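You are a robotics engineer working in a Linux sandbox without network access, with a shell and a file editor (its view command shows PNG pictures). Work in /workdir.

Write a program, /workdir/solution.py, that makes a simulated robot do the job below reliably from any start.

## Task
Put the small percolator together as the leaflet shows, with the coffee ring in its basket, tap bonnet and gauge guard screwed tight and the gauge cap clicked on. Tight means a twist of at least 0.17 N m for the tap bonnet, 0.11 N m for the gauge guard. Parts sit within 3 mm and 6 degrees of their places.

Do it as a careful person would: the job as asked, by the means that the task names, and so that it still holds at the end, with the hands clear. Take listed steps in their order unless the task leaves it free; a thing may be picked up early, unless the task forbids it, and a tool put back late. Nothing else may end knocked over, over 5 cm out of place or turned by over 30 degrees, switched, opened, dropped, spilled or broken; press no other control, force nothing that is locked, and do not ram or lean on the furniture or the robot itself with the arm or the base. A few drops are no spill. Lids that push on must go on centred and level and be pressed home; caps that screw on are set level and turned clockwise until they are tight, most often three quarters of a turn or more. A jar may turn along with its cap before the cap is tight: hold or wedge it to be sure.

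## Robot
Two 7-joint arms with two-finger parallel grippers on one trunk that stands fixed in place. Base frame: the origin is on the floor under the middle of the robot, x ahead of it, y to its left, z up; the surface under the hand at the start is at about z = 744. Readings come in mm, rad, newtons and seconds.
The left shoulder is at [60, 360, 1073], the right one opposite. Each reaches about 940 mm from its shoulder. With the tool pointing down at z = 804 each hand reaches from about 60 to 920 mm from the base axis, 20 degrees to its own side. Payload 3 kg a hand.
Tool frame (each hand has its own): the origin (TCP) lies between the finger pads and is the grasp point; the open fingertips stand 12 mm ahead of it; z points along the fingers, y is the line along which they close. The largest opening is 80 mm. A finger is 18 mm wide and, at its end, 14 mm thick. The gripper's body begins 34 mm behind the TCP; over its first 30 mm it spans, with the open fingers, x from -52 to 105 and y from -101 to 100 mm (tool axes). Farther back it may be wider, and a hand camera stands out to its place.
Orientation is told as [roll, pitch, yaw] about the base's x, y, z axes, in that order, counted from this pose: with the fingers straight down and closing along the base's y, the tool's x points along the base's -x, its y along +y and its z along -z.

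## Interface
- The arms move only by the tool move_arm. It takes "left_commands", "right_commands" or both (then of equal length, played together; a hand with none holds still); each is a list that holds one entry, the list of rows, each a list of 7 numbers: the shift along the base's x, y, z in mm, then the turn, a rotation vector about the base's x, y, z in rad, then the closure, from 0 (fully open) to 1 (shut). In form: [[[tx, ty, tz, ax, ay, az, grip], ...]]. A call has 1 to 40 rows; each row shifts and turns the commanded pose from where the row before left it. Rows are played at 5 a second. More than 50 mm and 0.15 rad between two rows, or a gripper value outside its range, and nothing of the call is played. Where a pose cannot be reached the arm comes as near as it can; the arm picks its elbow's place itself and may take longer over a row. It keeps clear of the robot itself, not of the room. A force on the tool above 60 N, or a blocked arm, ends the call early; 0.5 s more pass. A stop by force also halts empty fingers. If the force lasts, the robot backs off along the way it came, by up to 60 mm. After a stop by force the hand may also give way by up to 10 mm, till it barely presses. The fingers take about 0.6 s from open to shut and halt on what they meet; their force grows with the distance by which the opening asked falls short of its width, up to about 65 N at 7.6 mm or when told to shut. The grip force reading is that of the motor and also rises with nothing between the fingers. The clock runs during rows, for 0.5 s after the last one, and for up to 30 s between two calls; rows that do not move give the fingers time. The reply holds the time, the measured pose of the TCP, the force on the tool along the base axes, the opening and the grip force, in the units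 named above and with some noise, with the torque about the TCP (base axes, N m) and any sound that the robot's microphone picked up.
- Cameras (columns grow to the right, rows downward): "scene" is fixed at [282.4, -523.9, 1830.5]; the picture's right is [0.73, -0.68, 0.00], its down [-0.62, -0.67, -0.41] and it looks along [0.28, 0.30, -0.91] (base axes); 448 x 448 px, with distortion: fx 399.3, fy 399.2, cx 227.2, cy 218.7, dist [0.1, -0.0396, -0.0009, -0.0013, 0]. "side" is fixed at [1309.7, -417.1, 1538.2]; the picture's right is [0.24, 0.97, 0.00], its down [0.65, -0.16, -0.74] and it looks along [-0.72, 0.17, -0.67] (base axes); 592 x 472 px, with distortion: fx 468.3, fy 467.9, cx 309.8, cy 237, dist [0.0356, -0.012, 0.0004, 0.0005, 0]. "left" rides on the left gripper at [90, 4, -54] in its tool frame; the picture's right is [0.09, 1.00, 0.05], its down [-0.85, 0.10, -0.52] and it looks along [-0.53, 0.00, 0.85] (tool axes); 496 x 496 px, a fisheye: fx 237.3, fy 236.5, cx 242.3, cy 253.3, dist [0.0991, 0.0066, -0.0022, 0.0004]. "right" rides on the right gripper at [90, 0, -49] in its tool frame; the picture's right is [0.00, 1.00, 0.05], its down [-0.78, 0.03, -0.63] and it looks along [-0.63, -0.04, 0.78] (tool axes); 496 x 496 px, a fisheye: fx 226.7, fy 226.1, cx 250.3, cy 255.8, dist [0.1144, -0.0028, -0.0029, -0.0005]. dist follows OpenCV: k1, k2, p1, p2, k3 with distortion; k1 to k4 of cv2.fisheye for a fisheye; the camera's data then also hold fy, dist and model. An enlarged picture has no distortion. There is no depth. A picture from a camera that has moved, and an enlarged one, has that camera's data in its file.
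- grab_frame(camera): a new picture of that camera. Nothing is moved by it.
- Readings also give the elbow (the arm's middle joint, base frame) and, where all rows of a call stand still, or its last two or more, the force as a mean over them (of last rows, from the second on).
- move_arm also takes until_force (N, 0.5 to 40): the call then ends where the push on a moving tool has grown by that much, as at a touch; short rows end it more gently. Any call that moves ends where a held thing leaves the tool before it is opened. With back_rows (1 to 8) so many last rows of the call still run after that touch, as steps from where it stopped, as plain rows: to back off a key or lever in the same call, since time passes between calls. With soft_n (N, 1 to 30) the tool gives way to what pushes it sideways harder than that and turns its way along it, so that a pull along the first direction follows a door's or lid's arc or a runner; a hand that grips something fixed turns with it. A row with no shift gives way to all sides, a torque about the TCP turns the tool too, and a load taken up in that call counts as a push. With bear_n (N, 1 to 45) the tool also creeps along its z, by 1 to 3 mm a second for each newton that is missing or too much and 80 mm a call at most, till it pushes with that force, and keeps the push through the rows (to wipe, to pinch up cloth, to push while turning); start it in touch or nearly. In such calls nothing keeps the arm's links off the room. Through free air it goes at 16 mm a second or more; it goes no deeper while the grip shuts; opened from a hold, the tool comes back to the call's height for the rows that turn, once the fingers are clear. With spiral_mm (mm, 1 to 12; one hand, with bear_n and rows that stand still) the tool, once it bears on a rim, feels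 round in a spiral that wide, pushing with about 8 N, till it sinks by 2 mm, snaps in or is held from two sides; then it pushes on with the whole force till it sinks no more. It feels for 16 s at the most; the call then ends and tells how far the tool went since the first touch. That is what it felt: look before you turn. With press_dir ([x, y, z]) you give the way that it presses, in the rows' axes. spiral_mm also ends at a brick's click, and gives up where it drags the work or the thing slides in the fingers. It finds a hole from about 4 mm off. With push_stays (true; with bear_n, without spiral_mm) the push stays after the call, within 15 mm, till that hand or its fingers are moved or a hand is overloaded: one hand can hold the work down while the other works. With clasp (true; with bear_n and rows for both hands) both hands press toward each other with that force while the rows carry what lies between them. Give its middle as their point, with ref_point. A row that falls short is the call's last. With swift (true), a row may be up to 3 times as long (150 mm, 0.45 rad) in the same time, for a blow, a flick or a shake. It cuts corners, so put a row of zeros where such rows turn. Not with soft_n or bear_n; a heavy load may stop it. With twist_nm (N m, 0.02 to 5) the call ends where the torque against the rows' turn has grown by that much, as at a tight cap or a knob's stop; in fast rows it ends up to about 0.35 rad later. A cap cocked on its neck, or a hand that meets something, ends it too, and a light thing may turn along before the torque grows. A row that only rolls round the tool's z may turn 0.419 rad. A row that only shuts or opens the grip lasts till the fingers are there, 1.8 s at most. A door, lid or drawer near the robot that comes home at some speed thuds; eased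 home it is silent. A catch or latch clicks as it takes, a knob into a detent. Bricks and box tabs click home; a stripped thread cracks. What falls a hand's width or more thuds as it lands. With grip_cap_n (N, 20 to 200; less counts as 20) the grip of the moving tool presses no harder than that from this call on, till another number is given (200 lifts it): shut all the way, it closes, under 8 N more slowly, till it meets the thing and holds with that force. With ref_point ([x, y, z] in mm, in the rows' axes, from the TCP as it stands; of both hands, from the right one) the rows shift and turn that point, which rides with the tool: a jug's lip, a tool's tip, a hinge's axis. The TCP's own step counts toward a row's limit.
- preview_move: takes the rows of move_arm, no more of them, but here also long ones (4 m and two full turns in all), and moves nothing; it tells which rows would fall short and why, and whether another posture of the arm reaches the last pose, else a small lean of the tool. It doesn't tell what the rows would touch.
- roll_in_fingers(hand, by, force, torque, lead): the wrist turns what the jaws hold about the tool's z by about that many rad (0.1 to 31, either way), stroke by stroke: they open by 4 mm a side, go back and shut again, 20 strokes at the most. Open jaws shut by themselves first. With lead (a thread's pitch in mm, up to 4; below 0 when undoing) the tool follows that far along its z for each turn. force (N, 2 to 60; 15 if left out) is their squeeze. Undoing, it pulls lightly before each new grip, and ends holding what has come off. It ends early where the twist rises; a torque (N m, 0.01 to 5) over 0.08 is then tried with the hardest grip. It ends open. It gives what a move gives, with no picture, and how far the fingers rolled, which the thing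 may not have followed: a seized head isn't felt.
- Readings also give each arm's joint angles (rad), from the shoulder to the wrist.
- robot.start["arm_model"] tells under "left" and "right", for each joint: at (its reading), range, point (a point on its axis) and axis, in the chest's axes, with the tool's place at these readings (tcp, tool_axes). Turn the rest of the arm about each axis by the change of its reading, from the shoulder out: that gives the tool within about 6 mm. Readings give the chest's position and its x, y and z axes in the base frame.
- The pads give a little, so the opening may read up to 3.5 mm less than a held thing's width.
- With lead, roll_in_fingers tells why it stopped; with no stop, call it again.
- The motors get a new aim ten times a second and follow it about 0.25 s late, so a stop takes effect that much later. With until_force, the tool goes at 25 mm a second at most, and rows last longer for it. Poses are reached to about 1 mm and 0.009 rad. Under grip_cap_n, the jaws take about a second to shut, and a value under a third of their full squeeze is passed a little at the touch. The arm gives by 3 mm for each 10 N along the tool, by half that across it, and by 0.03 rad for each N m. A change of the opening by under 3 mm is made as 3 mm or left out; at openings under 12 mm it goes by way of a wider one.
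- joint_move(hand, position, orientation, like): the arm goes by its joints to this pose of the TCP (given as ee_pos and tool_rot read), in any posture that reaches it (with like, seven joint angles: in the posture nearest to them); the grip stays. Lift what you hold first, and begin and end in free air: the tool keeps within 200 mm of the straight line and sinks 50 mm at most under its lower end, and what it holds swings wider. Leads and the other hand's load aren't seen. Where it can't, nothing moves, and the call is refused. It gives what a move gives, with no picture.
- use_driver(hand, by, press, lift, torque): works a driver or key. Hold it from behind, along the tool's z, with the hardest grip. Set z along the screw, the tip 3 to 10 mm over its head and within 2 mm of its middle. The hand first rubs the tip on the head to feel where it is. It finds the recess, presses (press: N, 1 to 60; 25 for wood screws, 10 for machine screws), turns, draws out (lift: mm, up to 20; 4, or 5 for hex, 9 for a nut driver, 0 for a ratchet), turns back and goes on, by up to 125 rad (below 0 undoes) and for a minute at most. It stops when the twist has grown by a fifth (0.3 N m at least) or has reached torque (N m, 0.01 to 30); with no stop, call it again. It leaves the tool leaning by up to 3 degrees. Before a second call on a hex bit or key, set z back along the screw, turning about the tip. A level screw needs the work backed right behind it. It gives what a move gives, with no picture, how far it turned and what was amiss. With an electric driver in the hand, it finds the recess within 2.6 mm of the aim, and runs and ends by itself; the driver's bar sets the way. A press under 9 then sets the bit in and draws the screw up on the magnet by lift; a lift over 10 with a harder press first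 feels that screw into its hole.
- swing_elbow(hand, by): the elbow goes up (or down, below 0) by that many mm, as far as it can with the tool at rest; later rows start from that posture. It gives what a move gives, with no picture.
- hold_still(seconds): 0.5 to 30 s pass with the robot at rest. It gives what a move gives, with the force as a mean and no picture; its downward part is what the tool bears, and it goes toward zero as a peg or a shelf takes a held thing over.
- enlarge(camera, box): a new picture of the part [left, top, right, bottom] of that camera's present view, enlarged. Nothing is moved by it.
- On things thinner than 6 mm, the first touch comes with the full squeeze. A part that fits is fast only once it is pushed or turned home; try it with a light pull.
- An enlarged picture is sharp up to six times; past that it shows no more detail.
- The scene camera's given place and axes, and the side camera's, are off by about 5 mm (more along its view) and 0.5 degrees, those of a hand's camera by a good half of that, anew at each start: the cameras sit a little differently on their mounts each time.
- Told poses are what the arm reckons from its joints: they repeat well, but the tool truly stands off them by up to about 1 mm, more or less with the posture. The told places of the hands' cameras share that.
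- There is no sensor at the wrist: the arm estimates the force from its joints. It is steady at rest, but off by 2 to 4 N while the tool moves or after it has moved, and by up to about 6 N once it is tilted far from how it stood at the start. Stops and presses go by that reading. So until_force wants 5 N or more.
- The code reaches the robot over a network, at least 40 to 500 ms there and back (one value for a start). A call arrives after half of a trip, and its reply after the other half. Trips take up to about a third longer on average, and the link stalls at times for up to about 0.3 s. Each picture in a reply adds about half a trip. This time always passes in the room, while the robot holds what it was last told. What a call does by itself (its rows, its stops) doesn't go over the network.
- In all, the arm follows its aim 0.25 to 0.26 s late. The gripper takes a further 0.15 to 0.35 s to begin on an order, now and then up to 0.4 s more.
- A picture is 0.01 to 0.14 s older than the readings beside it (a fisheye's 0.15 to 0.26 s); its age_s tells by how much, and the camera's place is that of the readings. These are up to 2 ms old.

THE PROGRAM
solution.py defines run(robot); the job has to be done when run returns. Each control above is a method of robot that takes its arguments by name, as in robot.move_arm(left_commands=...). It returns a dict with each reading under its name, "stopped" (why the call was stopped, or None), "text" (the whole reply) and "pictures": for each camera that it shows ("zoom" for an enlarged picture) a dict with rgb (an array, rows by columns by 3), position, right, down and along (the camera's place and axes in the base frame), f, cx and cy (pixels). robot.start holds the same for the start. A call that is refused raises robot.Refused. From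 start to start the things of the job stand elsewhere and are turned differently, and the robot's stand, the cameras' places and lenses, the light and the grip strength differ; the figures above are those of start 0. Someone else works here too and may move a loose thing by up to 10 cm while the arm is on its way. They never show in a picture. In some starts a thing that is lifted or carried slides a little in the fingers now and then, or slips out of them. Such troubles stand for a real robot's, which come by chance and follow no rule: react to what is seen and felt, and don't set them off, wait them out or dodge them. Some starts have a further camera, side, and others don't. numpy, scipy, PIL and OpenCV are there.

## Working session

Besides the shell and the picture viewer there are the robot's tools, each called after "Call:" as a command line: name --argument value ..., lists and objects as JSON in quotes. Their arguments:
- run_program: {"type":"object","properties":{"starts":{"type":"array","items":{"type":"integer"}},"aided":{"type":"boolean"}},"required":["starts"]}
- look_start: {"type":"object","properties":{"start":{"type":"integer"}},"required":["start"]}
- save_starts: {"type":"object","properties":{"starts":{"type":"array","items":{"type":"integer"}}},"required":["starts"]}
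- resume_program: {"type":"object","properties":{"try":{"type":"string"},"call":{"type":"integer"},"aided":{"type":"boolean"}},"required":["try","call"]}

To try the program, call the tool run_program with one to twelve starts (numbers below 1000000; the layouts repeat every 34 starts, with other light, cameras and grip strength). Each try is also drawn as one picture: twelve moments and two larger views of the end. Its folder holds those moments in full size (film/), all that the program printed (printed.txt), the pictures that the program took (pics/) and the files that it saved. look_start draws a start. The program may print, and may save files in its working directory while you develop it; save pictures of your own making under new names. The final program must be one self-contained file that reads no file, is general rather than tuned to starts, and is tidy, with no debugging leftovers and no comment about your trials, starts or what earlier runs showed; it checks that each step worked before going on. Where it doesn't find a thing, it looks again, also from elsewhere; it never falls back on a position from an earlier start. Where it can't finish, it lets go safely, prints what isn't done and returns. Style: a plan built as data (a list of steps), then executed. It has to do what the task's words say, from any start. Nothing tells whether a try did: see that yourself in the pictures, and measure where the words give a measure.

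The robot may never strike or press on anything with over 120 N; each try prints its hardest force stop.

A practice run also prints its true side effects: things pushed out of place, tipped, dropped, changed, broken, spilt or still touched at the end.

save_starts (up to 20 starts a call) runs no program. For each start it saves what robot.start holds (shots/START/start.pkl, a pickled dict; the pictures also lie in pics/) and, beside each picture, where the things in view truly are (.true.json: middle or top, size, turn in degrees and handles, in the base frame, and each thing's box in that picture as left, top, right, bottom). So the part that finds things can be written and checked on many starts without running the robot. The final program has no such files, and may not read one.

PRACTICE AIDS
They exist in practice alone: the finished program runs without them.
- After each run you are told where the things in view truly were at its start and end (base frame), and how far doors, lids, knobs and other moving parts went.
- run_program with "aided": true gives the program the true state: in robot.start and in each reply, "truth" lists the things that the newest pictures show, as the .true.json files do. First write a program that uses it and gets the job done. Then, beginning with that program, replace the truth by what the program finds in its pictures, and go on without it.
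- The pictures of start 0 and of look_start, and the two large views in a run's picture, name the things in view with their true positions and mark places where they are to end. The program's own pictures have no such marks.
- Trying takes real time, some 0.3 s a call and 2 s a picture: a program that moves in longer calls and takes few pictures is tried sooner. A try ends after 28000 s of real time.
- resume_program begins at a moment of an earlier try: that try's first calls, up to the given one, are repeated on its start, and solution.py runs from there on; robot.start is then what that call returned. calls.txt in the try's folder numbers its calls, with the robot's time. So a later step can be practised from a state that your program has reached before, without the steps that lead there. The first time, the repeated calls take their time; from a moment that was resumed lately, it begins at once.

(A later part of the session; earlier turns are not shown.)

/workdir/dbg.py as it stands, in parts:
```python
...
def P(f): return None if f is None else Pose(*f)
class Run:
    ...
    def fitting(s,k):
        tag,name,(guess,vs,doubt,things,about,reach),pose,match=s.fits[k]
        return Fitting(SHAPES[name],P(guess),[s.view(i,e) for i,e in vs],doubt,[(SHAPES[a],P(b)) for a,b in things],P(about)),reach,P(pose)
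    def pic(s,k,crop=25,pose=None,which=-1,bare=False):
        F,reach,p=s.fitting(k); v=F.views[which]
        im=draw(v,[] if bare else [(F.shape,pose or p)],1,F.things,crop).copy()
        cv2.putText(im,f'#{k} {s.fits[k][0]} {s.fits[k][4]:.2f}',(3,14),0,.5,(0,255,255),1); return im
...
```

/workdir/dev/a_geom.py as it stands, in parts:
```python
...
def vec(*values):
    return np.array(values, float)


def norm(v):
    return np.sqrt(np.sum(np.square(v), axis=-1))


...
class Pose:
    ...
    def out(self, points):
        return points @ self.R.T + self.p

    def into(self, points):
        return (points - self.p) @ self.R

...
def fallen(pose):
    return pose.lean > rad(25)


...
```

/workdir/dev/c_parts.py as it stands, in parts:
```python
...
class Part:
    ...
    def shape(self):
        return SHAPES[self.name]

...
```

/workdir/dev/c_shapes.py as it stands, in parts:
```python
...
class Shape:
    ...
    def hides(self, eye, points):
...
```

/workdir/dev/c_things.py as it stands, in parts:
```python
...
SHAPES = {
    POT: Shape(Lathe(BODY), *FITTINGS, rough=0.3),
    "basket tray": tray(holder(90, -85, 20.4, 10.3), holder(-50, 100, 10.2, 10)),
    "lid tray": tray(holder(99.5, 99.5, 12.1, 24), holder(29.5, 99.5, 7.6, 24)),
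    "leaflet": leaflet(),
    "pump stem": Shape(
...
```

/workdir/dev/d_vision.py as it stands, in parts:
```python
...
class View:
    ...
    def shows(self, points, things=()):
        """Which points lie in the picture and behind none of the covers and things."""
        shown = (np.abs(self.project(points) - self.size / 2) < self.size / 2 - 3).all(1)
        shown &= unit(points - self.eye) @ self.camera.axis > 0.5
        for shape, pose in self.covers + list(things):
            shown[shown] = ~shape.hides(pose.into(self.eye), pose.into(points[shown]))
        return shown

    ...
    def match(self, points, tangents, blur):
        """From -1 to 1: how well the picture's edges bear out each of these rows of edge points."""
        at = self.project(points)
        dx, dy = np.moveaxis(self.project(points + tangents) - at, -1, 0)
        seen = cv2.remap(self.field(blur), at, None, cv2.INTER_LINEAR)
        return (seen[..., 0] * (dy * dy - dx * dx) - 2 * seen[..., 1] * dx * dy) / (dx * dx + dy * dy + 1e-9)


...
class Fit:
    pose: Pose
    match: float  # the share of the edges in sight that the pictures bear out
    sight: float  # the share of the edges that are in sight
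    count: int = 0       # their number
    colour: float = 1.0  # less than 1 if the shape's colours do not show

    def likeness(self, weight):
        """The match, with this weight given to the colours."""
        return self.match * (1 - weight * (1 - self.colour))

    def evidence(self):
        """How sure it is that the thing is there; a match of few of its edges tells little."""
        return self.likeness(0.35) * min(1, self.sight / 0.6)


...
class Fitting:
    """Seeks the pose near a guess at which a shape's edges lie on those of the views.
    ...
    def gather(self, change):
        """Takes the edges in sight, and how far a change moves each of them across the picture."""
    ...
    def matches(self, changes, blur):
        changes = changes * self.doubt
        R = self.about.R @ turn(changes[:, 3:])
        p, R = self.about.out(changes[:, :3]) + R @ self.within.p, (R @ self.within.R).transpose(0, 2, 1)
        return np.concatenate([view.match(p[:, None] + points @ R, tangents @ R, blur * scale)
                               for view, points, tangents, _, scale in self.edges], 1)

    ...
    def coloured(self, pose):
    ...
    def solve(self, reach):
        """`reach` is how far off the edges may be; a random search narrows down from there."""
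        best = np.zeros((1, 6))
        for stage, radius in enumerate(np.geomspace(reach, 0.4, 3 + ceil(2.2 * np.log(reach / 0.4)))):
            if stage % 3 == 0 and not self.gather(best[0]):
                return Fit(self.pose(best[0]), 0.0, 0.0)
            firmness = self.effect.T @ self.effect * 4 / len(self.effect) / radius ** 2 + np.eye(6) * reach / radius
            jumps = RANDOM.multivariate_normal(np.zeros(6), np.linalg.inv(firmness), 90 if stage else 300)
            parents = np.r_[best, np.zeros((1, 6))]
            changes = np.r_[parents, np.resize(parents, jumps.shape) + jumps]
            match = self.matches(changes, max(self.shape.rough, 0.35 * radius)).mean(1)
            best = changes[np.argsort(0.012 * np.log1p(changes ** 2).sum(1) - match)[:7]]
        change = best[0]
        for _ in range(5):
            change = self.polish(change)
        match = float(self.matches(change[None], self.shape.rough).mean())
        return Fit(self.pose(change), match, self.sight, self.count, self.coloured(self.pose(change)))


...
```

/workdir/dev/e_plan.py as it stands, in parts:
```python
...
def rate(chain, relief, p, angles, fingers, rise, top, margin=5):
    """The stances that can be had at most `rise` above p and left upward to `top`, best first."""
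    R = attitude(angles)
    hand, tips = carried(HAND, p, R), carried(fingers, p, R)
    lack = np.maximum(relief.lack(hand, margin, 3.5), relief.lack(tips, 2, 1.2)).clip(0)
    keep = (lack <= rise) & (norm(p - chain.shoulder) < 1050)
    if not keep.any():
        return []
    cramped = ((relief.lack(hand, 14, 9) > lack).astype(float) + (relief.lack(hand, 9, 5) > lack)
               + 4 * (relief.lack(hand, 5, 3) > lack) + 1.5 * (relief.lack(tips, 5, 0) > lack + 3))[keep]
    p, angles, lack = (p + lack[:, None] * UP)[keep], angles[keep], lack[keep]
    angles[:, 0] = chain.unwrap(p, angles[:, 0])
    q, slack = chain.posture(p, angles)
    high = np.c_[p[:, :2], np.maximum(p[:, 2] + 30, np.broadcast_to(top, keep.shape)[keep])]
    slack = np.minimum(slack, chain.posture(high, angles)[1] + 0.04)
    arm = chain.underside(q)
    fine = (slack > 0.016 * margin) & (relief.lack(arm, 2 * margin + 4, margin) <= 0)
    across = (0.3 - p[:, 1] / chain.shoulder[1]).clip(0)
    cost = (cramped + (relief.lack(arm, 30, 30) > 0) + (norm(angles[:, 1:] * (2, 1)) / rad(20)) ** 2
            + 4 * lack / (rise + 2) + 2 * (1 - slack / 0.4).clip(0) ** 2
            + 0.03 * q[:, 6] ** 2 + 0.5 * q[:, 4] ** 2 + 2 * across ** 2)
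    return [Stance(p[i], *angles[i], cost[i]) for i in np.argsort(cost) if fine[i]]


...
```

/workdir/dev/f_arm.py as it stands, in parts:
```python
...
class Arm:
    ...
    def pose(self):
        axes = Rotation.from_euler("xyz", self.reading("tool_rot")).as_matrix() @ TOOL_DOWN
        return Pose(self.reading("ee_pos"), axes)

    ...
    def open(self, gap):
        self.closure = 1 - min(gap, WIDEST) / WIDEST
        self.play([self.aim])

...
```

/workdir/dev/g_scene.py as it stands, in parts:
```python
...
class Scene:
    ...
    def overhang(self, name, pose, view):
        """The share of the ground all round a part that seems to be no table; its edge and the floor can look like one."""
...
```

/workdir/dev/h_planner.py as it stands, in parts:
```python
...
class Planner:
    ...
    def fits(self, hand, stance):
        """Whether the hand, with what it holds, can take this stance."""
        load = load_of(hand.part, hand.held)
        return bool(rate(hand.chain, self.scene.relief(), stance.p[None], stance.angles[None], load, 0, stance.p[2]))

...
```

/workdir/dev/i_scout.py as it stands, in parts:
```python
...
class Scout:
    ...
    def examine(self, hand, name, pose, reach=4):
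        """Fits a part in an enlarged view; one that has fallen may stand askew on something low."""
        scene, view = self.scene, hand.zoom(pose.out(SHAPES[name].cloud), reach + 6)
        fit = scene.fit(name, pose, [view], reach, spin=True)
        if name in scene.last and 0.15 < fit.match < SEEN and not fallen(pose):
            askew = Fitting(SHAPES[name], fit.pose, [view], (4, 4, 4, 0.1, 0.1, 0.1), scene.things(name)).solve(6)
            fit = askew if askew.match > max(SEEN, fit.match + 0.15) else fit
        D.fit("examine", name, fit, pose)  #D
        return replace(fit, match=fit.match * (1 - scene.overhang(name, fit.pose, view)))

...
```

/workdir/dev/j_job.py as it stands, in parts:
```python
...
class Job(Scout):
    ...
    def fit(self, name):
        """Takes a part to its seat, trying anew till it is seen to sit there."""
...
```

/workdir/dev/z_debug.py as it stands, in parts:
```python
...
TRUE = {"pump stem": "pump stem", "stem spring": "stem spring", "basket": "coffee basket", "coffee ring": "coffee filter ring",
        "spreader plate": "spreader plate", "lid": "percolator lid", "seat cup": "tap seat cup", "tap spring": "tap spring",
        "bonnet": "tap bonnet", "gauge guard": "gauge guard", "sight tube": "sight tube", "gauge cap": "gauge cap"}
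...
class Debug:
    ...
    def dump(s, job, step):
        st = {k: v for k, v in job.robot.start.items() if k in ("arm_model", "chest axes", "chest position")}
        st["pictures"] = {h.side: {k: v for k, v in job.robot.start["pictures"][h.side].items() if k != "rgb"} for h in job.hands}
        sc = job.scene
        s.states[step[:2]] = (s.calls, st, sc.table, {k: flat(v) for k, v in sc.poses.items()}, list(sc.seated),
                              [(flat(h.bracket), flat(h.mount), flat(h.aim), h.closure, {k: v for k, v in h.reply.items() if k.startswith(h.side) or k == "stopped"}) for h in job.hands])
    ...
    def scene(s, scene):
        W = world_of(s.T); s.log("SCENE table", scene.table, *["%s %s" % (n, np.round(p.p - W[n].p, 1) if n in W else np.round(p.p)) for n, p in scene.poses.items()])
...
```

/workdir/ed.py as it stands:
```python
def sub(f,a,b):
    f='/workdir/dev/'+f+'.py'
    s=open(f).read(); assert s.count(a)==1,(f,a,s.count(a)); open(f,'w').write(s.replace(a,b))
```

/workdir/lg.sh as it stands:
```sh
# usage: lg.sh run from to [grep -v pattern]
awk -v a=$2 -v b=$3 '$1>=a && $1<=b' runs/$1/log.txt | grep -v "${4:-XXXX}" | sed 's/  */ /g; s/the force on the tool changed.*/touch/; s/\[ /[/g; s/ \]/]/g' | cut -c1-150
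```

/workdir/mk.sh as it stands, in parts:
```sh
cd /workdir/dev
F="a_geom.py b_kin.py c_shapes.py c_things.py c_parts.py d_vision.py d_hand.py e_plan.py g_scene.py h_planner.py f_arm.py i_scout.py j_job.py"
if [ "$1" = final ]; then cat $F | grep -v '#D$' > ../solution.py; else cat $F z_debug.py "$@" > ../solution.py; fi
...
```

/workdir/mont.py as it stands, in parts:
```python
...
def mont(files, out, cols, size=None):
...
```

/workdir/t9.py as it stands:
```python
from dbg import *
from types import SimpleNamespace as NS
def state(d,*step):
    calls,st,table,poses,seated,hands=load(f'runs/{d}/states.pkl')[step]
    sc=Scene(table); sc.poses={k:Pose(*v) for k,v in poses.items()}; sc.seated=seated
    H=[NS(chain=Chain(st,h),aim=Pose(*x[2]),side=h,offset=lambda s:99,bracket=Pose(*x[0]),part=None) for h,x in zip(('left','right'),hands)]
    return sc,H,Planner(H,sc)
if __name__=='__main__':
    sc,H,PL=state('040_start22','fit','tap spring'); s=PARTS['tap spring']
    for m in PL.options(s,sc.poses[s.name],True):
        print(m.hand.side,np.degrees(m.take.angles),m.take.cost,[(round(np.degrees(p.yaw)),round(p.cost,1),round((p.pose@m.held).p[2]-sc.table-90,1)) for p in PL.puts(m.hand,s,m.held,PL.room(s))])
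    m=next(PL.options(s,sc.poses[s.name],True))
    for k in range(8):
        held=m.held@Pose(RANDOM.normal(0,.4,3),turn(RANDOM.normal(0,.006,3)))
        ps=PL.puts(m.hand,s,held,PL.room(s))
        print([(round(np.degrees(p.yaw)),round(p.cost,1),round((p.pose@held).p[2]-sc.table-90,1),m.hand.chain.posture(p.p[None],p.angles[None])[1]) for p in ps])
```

```bash
cd /workdir && for r in 042_start40 048_start108; do grep -B2 "held up on its way (None" runs/$r/log.txt | grep "travel\|held up" | cut -c1-120; done; n=$(grep "STEP fit gauge cap" runs/059_start146/log.txt | awk '{print $1}'); sh lg.sh 059_start146 $((n-3)) $((n+40)) "refine\|suspect\|tray\|examine\|travel" | cut -c1-130 | head -24; sh lg.sh 059_start146 318 345 "refine\|suspect\|tray\|examine\|travel" | cut -c1-130
```

```text
 111  171   travel left [ 344.96 -370.52  934.47] [-170.    0.  -22.]
 113  177   TROUBLE the left arm was held up on its way (None)
 114  179   travel left [ 328.76 -367.48  934.47] [-200.    0.  -22.]
 116  184   TROUBLE the left arm was held up on its way (None)
 113  151   travel left [ 345.11 -371.15  934.54] [-170.    0.  -22.]
 115  156   TROUBLE the left arm was held up on its way (None)
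 116  158   travel left [ 324.12 -365.29  934.54] [-210.    0.  -22.]
 118  163   TROUBLE the left arm was held up on its way (None)
 641 1127 trails 0.69 sight tube m 0.21 s 0.40 d [-1. 0.1 -0.2] lean 0.2 err [-0.3 -0.4 26.6] #293
 642 1127 inspect sight tube m 0.70 s 0.27 d [-0.5 0.2 -1.5] lean 0.8 err [0.9 -0.4 0.8] #294
 642 1127 off [0.55 -0.13 -0.51] 0.85
 642 1127 TRUE [3.11 -0.91 89.5] tilt 0 yaw 47.0 pot [729.07 -182.95 748.] -100.0
 642 1127 STEP fit gauge cap
 642 1127 TROUBLE neither hand can bring the gauge cap to its place
 643 1159 FIND gauge cap [679.7 -608.8 777.52] 180.0
 649 1169 plan right direct [15. 0. 0.] [15. 0. -0.] 3.74
 655 1177 plan right direct [15. 0. 0.] [15. 0. -0.] 0.65
 657 1182 at gauge cap m 0.95 s 0.84 d [0. 0.1 -0.] lean 0.0 err [0.2 -0. 0.] #300
 658 1185 shut gap 28.8 miss [-0.15 0.12 0.]
 659 1185 held gauge cap m 0.93 s 0.81 d [-0.1 0. -0.1] lean 0.1 err [0.5 0.1 -0.] #301
 662 1191 held gauge cap m 0.87 s 1.00 d [0.3 -0. -0.2] lean 0.2 err [0.8 0.6 -0.5] #302
 664 1191 pot percolator m 0.51 s 0.47 d [-0.6 0.4 -0.3] lean 0.0 err [-1.8 1.5 0.9] #303
 666 1194 held gauge cap m 0.79 s 1.00 d [0.1 -0.1 -0.1] lean 0.3 err [0.7 0.2 -0.2] #304
 666 1194 pot percolator m 0.38 s 0.12 d [0.3 0.5 -0.] lean 0.0 err [-1.6 2. 0.9] #305
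 666 1194 onto gauge guard m 0.73 s 0.69 d [0.4 -0.5 -0.2] lean 0.3 err [-0.1 0.1 -0.2] #306
 667 1200 > move_arm stopped in row 21 (right hand): touch
 667 1200 lowered to 200.39 floor 197.0 off [0.47 0.03] F [-0.3 -0.8 2.8]
 668 1200 held gauge cap m 0.89 s 1.00 d [-0.1 0.1 0.1] lean 0.2 err [0.4 0.3 0.2] #307
 668 1200 TRUE [2.13 -1.09 200.] tilt 0 yaw 142.0 pot [729.07 -182.95 748.] -100.0
 671 1203 trails 0.93 gauge cap m 0.14 s 1.00 d [0.9 -3.1 -0.4] lean 2.7 err [0.6 -2.8 36.6] #308
 673 1209 > move_arm stopped in row 11 (right hand): touch
 674 1212 > move_arm None heard: snap
 319 494 plan left direct [-210. 0. 28.] [-150. 0. -75.] 19.87
 321 509 at bonnet m 0.73 s 0.99 d [-0.1 0.1 0.1] lean 103.3 err [-1.5 0.2 0.1] #179
 322 512 shut gap 33.2 miss [0.21 0.13 0.]
 323 512 held bonnet m 0.71 s 0.99 d [0.3 -0. -0.6] lean 103.4 err [-1.5 0.2 0.2] #180
 327 520 held bonnet m 0.69 s 0.96 d [-10.6 0.1 -1.3] lean 11.3 err [0.2 -0.4 0.4] #181
 329 520 pot percolator m 0.57 s 0.38 d [-1. 0.5 -1.] lean 0.0 err [0.6 -0.4 0.3] #182
 329 520 TROUBLE the bonnet cannot reach its place as it lies in the fingers
 334 532 held bonnet m 0.69 s 1.00 d [0.2 -0. -0.1] lean 91.9 err [-0.8 0.8 0.3] #183
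 336 533 held bonnet m 0.69 s 1.00 d [-0. 0. -0.] lean 91.9 err [-0.7 0.5 0.3] #184
 340 540 trails 0.43 bonnet m 0.04 s 0.93 d [1.2 -8. 1.8] lean 94.2 err [0.5 -12.4 40.4] #185
 340 540 plan left direct [-195. 0. -42.] [-30. 0. 50.] 16.89
```

```bash
cd /workdir && python3 - <<'E'
from ed import sub
sub('e_plan','''    keep = (lack <= rise) & (norm(p - chain.shoulder) < 1050)
''','''    keep = (lack <= rise) & (norm(p - chain.shoulder) < 1050) & (norm(p[:, :2] - chain.shoulder[:2] * (1, -1)) > 370)
''')
E
grep "gauge cap" runs/059_start146/log.txt | grep -v SCENE | sed 's/  */ /g' | cut -c1-120 | head -16
```

```text
 36 37 examine gauge cap m 0.12 s 0.70 d [-0.9 -0.2 -0. ] lean 0.0 err [143.2 115.2 1.3] #25
 37 37 examine gauge cap m 0.41 s 0.72 d [ 0.2 2.6 -0. ] lean 89.9 err [157.2 117.6 4.2] #26
 38 37 examine gauge cap m 0.14 s 0.97 d [-0.8 0.9 -0.3] lean 96.2 err [129.9 107.9 3.9] #27
 39 37 examine gauge cap m 0.28 s 1.00 d [-1.5 6. 0.9] lean 70.6 err [ 69. 110.2 5.2] #28
 47 37 examine gauge cap m 0.00 s 0.00 d [0. 0. 0.] lean 0.0 err [1. 0.8 1.2] #29
 48 37 examine gauge cap m 0.00 s 0.00 d [0. 0. 0.] lean 0.0 err [-1.6 0.7 1.2] #30
 49 37 examine gauge cap m 0.00 s 0.00 d [0. 0. 0.] lean 0.0 err [0.8 0.8 1.1] #31
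 50 37 examine gauge cap m 0.62 s 1.00 d [0. 0.2 0. ] lean 109.7 err [216.4 -36. 4.4] #32
 51 37 examine gauge cap m 0.60 s 0.96 d [0.9 2.4 0.1] lean 109.3 err [ 178.2 -131.2 4.5] #33
 52 37 examine gauge cap m 0.23 s 0.90 d [7.1 1.1 0.3] lean 95.5 err [ 171.2 -138.3 4.8] #34
 203 286 suspect gauge cap m 0.23 s 0.96 d [ 0.4 -0.5 0. ] lean 115.5 err [ 178.5 -131.6 4.5] #122
 204 286 examine gauge cap m 0.54 s 0.95 d [-8.9 -0.3 0.8] lean 127.9 err [ 169.2 -131.4 5.2] #123
 206 288 suspect gauge cap m 0.33 s 0.98 d [ 3.6 -3.7 0.2] lean 127.2 err [ 172.8 -135.2 5.4] #125
 207 288 examine gauge cap m 0.57 s 0.96 d [-0.2 1.1 1. ] lean 128.5 err [ 169.1 -130.4 6.2] #126
 209 291 suspect gauge cap m 0.29 s 0.94 d [-0.4 -1. -0. ] lean 137.6 err [ 168.6 -131.3 6.2] #128
 210 291 examine gauge cap m 0.43 s 0.95 d [ 1.8 -1.7 0.5] lean 144.5 err [ 170.9 -132.1 6.7] #129
```

```bash
cd /workdir && cat > t56.py <<'E'
from dbg import *
r=Run('059_start146'); ims=[]
for k in (29,32,33):
    F,reach,p=r.fitting(k); ims+=[r.pic(k,50,bare=k==29)]
    if k==29: print([(n,pose.p) for (n,_),(s,pose) in zip(r.fits[k][2][3],F.things) if s.hides(pose.into(F.views[0].eye),pose.into(p.out(F.shape.cloud))).mean()>.3], F.views[0].shows(p.out(F.shape.cloud)).mean(), F.views[0].tool.into(p.p))
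    print(F.solve(reach).colour)
mont(ims,'v/dbg.png',3,(380,380))
E
python3 t56.py
```

```text
[] 0.0027247956403269754 [197.53 -14.54 331.02]
1.0
0.8
1.0
```

View /workdir/v/dbg.png

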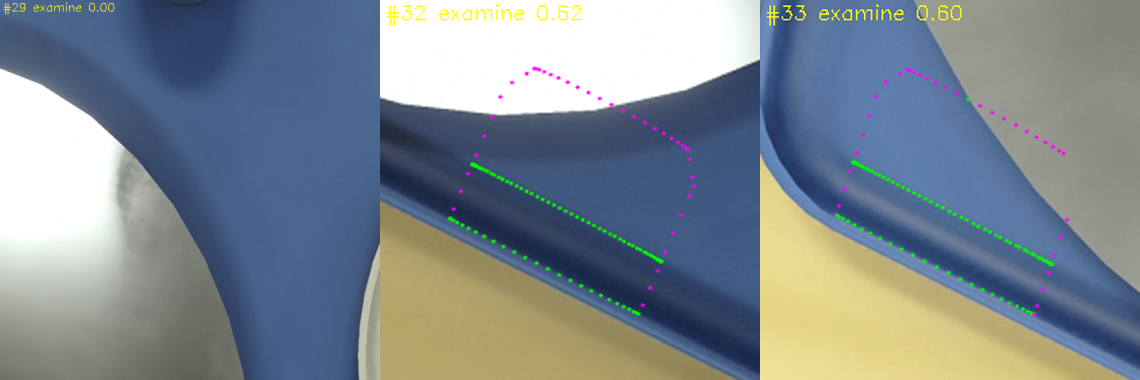

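```bash
cd /workdir && cat > t57.py <<'E'
from dbg import *
from scipy.linalg import eigh
E={}
for d in sorted(glob.glob('runs/05[46789]_*')):
    try: r=Run(d)
    except Exception: continue
    for k,f in enumerate(r.fits):
        if f[0]!='examine' or f[4]<.4 or f[2] is None: continue
        F,reach,p=r.fitting(k); T={t['name']:t for t in r.views[f[2][1][0][0]][4] or []}
        t=T.get(TRUE[f[1]]); ok=bool(t) and norm(vec(*t['centre'])-p.out(F.shape.middle))<6 and abs(np.degrees(p.lean)-t['tilt'])<25
        if not ok and t and norm(vec(*t['centre'])-p.out(F.shape.middle))<25: continue
        F=Fitting(F.shape,p,F.views,F.doubt,F.things); z=np.zeros(6)
        if not F.gather(z): continue
        m=F.matches(z[None],F.shape.rough)[0]; A=np.concatenate([e[3] for e in F.edges])
        way=np.linalg.eigh(A.T@A)[1][:,1]; w=(A@way)**2
        E.setdefault((f[1],bool(fallen(p)),bool(ok)),[]).append((f[4],m@w/w.sum()))
pickle.dump(E,open('o57.pkl','wb'))
for k in sorted(E):
    e=np.array(E[k]); 
    if k[2]: print(k,len(e),'cross pct0,3,10,50',np.percentile(e[:,1],[0,3,10,50]))
    else: print('   FALSE',k[:2],len(e),' '.join('%.2f/%.2f'%tuple(x) for x in e[np.argsort(-e[:,0])][:9]))
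E
export OMP_NUM_THREADS=1 OPENBLAS_NUM_THREADS=1; time python3 t57.py
```

```text
('basket', False, True) 39 cross pct0,3,10,50 [0.37 0.37 0.66 0.75]
('bonnet', False, True) 112 cross pct0,3,10,50 [0.4  0.46 0.5  0.58]
('bonnet', True, True) 150 cross pct0,3,10,50 [0.17 0.21 0.26 0.49]
('coffee ring', False, True) 41 cross pct0,3,10,50 [0.54 0.57 0.61 0.7 ]
   FALSE ('gauge cap', False) 2 0.47/0.40 0.41/0.40
('gauge cap', False, True) 101 cross pct0,3,10,50 [0.39 0.52 0.62 0.83]
   FALSE ('gauge cap', True) 45 0.91/0.85 0.78/0.11 0.71/0.09 0.69/-0.02 0.62/-0.07 0.60/0.02 0.60/0.00 0.57/-0.23 0.57/-0.01
   FALSE ('gauge guard', False) 1 0.40/0.10
('gauge guard', False, True) 46 cross pct0,3,10,50 [0.48 0.57 0.59 0.71]
   FALSE ('gauge guard', True) 34 0.77/0.30 0.69/0.01 0.67/0.02 0.63/0.44 0.62/0.03 0.59/0.67 0.57/-0.08 0.56/0.48 0.55/0.57
('gauge guard', True, True) 35 cross pct0,3,10,50 [0.52 0.52 0.6  0.72]
('lid', False, True) 34 cross pct0,3,10,50 [0.71 0.75 0.77 0.8 ]
('pump stem', False, True) 44 cross pct0,3,10,50 [0.23 0.25 0.28 0.41]
   FALSE ('pump stem', True) 17 0.59/0.01 0.52/0.04 0.50/0.39 0.48/-0.05 0.48/-0.15 0.47/-0.03 0.47/-0.04 0.46/-0.08 0.45/-0.04
('pump stem', True, True) 40 cross pct0,3,10,50 [0.2  0.24 0.31 0.4 ]
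('seat cup', False, True) 58 cross pct0,3,10,50 [0.54 0.63 0.68 0.77]
   FALSE ('seat cup', True) 33 0.76/0.15 0.55/0.03 0.52/-0.01 0.52/-0.01 0.52/-0.00 0.51/0.00 0.50/0.04 0.50/-0.00 0.50/-0.00
('seat cup', True, True) 3 cross pct0,3,10,50 [0.71 0.71 0.72 0.73]
   FALSE ('sight tube', False) 5 0.66/0.65 0.60/0.52 0.58/0.12 0.44/0.19 0.43/0.18
('sight tube', False, True) 40 cross pct0,3,10,50 [0.35 0.36 0.45 0.56]
   FALSE ('sight tube', True) 13 0.69/0.04 0.61/-0.04 0.58/-0.16 0.51/-0.14 0.50/-0.16 0.49/0.48 0.49/-0.12 0.44/0.27 0.44/0.54
('sight tube', True, True) 28 cross pct0,3,10,50 [0.57 0.59 0.63 0.72]
('spreader plate', False, True) 62 cross pct0,3,10,50 [0.41 0.52 0.62 0.76]
('stem spring', False, True) 88 cross pct0,3,10,50 [0.32 0.39 0.49 0.62]
   FALSE ('tap spring', False) 1 0.57/0.52
('tap spring', False, True) 288 cross pct0,3,10,50 [0.27 0.33 0.42 0.62]
   FALSE ('tap spring', True) 62 0.87/0.24 0.85/0.39 0.75/0.29 0.71/0.26 0.70/0.24 0.70/0.54 0.69/0.64 0.68/0.43 0.67/0.16
('tap spring', True, True) 7 cross pct0,3,10,50 [0.43 0.44 0.47 0.5 ]
real	1m25.292s
user	1m16.073s
sys	0m7.105s
```

```bash
cd /workdir && python3 - <<'E'
from ed import sub
sub('d_vision','''    colour: float = 1.0  # less than 1 if the shape's colours do not show
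''','''    colour: float = 1.0  # less than 1 if the shape's colours do not show
    cross: float = 0.0   # the match of those edges that run across most of the others
''')
sub('d_vision','''        match = float(self.matches(change[None], self.shape.rough).mean())
        return Fit(self.pose(change), match, self.sight, self.count, self.coloured(self.pose(change)))
''','''        pose, match = self.pose(change), self.matches(change[None], self.shape.rough)[0]
        across = np.concatenate([across for _, _, _, across, _ in self.edges])
        cross = np.average(match, weights=(across @ np.linalg.eigh(across.T @ across)[1][:, 1]) ** 2 + 1e-9)
        return Fit(pose, float(match.mean()), self.sight, self.count, self.coloured(pose), cross)
''')
sub('i_scout','''        """Fits a part in an enlarged view; one that has fallen may stand askew on something low."""
''','''        """Fits a part in an enlarged view; one that has fallen may stand askew on something low.

        A match counts for less where straight rims or the table's edge might feign it."""
''')
sub('i_scout','''match=fit.match * (1 - scene.overhang(name, fit.pose, view)))''','''match=min(fit.match, 0.25 + 1.5 * fit.cross) * (1 - scene.overhang(name, fit.pose, view)))''')
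E
cat > t58.py <<'E'
from t9 import *
ims=[]
for d in sorted(glob.glob('runs/05[46789]_*')):
    try: r=Run(d); sc,_,_=state(d[5:],'fit','pump stem')
    except Exception: continue
    seen=[]
    for k,f in enumerate(r.fits):
        if f[0]!='examine' or f[4]<.48 or f[2] is None: continue
        p=P(f[3]); T={t['name']:t for t in r.views[f[2][1][0][0]][4] or []}; t=T.get(TRUE[f[1]]); mid=p.out(SHAPES[f[1]].middle)
        if t and norm(vec(*t['centre'])-mid)<25: continue
        F,reach,p=r.fitting(k); fit=F.solve(reach)
        e=replace(fit,match=min(fit.match,.25+1.5*fit.cross)*(1-sc.overhang(f[1],fit.pose,F.views[0]))).evidence()
        if e>.47 and not any(norm(mid-s)<20 for s in seen):
            seen.append(mid); im=cv2.resize(r.pic(k,60,bare=False),(240,240)); cv2.putText(im,d[5:8]+d[14:]+f[1][-6:]+' %.2f'%e,(3,230),0,.55,(0,0,255),2); ims.append(im)
print(len(ims)); mont(ims[:15],'v/dbg.png',5,(240,240))
E
export OMP_NUM_THREADS=1 OPENBLAS_NUM_THREADS=1; python3 t58.py
```

```text
5
```

View /workdir/v/dbg.png

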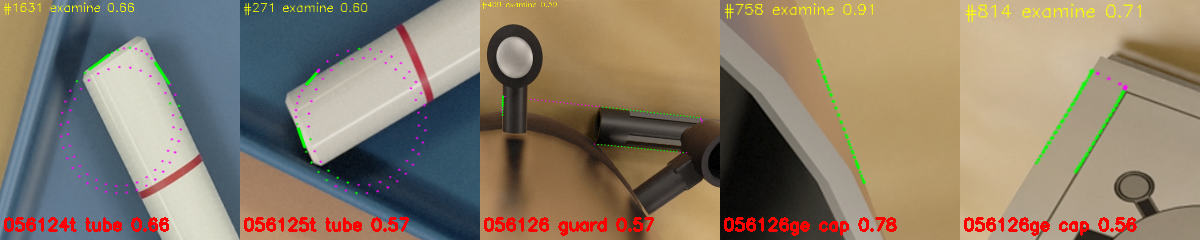

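```bash
cd /workdir && sh mk.sh && wc -l solution.py dev/*.py && cat mk.sh
```

```text
2510 ../solution.py
  2510 solution.py
   146 dev/a_geom.py
    75 dev/b_kin.py
    46 dev/base0.py
    47 dev/c_parts.py
   185 dev/c_shapes.py
    58 dev/c_shapes_old.py
    90 dev/c_things.py
    27 dev/d_hand.py
   236 dev/d_vision.py
    16 dev/e1.py
    51 dev/e2.py
    17 dev/e3.py
    13 dev/e4.py
    26 dev/e5.py
    40 dev/e6.py
   177 dev/e_plan.py
   214 dev/f_arm.py
    98 dev/g_exp.py
   183 dev/g_scene.py
   117 dev/h_exp.py
   240 dev/h_planner.py
   217 dev/i_scout.py
   596 dev/j_job.py
    18 dev/x1.py
    40 dev/x2.py
     1 dev/x3.py
     1 dev/x4.py
     8 dev/x5.py
    12 dev/x6.py
    34 dev/x7.py
     7 dev/x8.py
    18 dev/x9.py
    45 dev/xe.py
    12 dev/xr.py
     2 dev/xv.py
    77 dev/z_debug.py
  5700 total
cd /workdir/dev
F="a_geom.py b_kin.py c_shapes.py c_things.py c_parts.py d_vision.py d_hand.py e_plan.py g_scene.py h_planner.py f_arm.py i_scout.py j_job.py"
if [ "$1" = final ]; then cat $F | grep -v '#D$' > ../solution.py; else cat $F z_debug.py "$@" > ../solution.py; fi
python -c "import ast;ast.parse(open('../solution.py').read())" && wc -l ../solution.py; python -m pyflakes ../solution.py 2>/dev/null | head
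```

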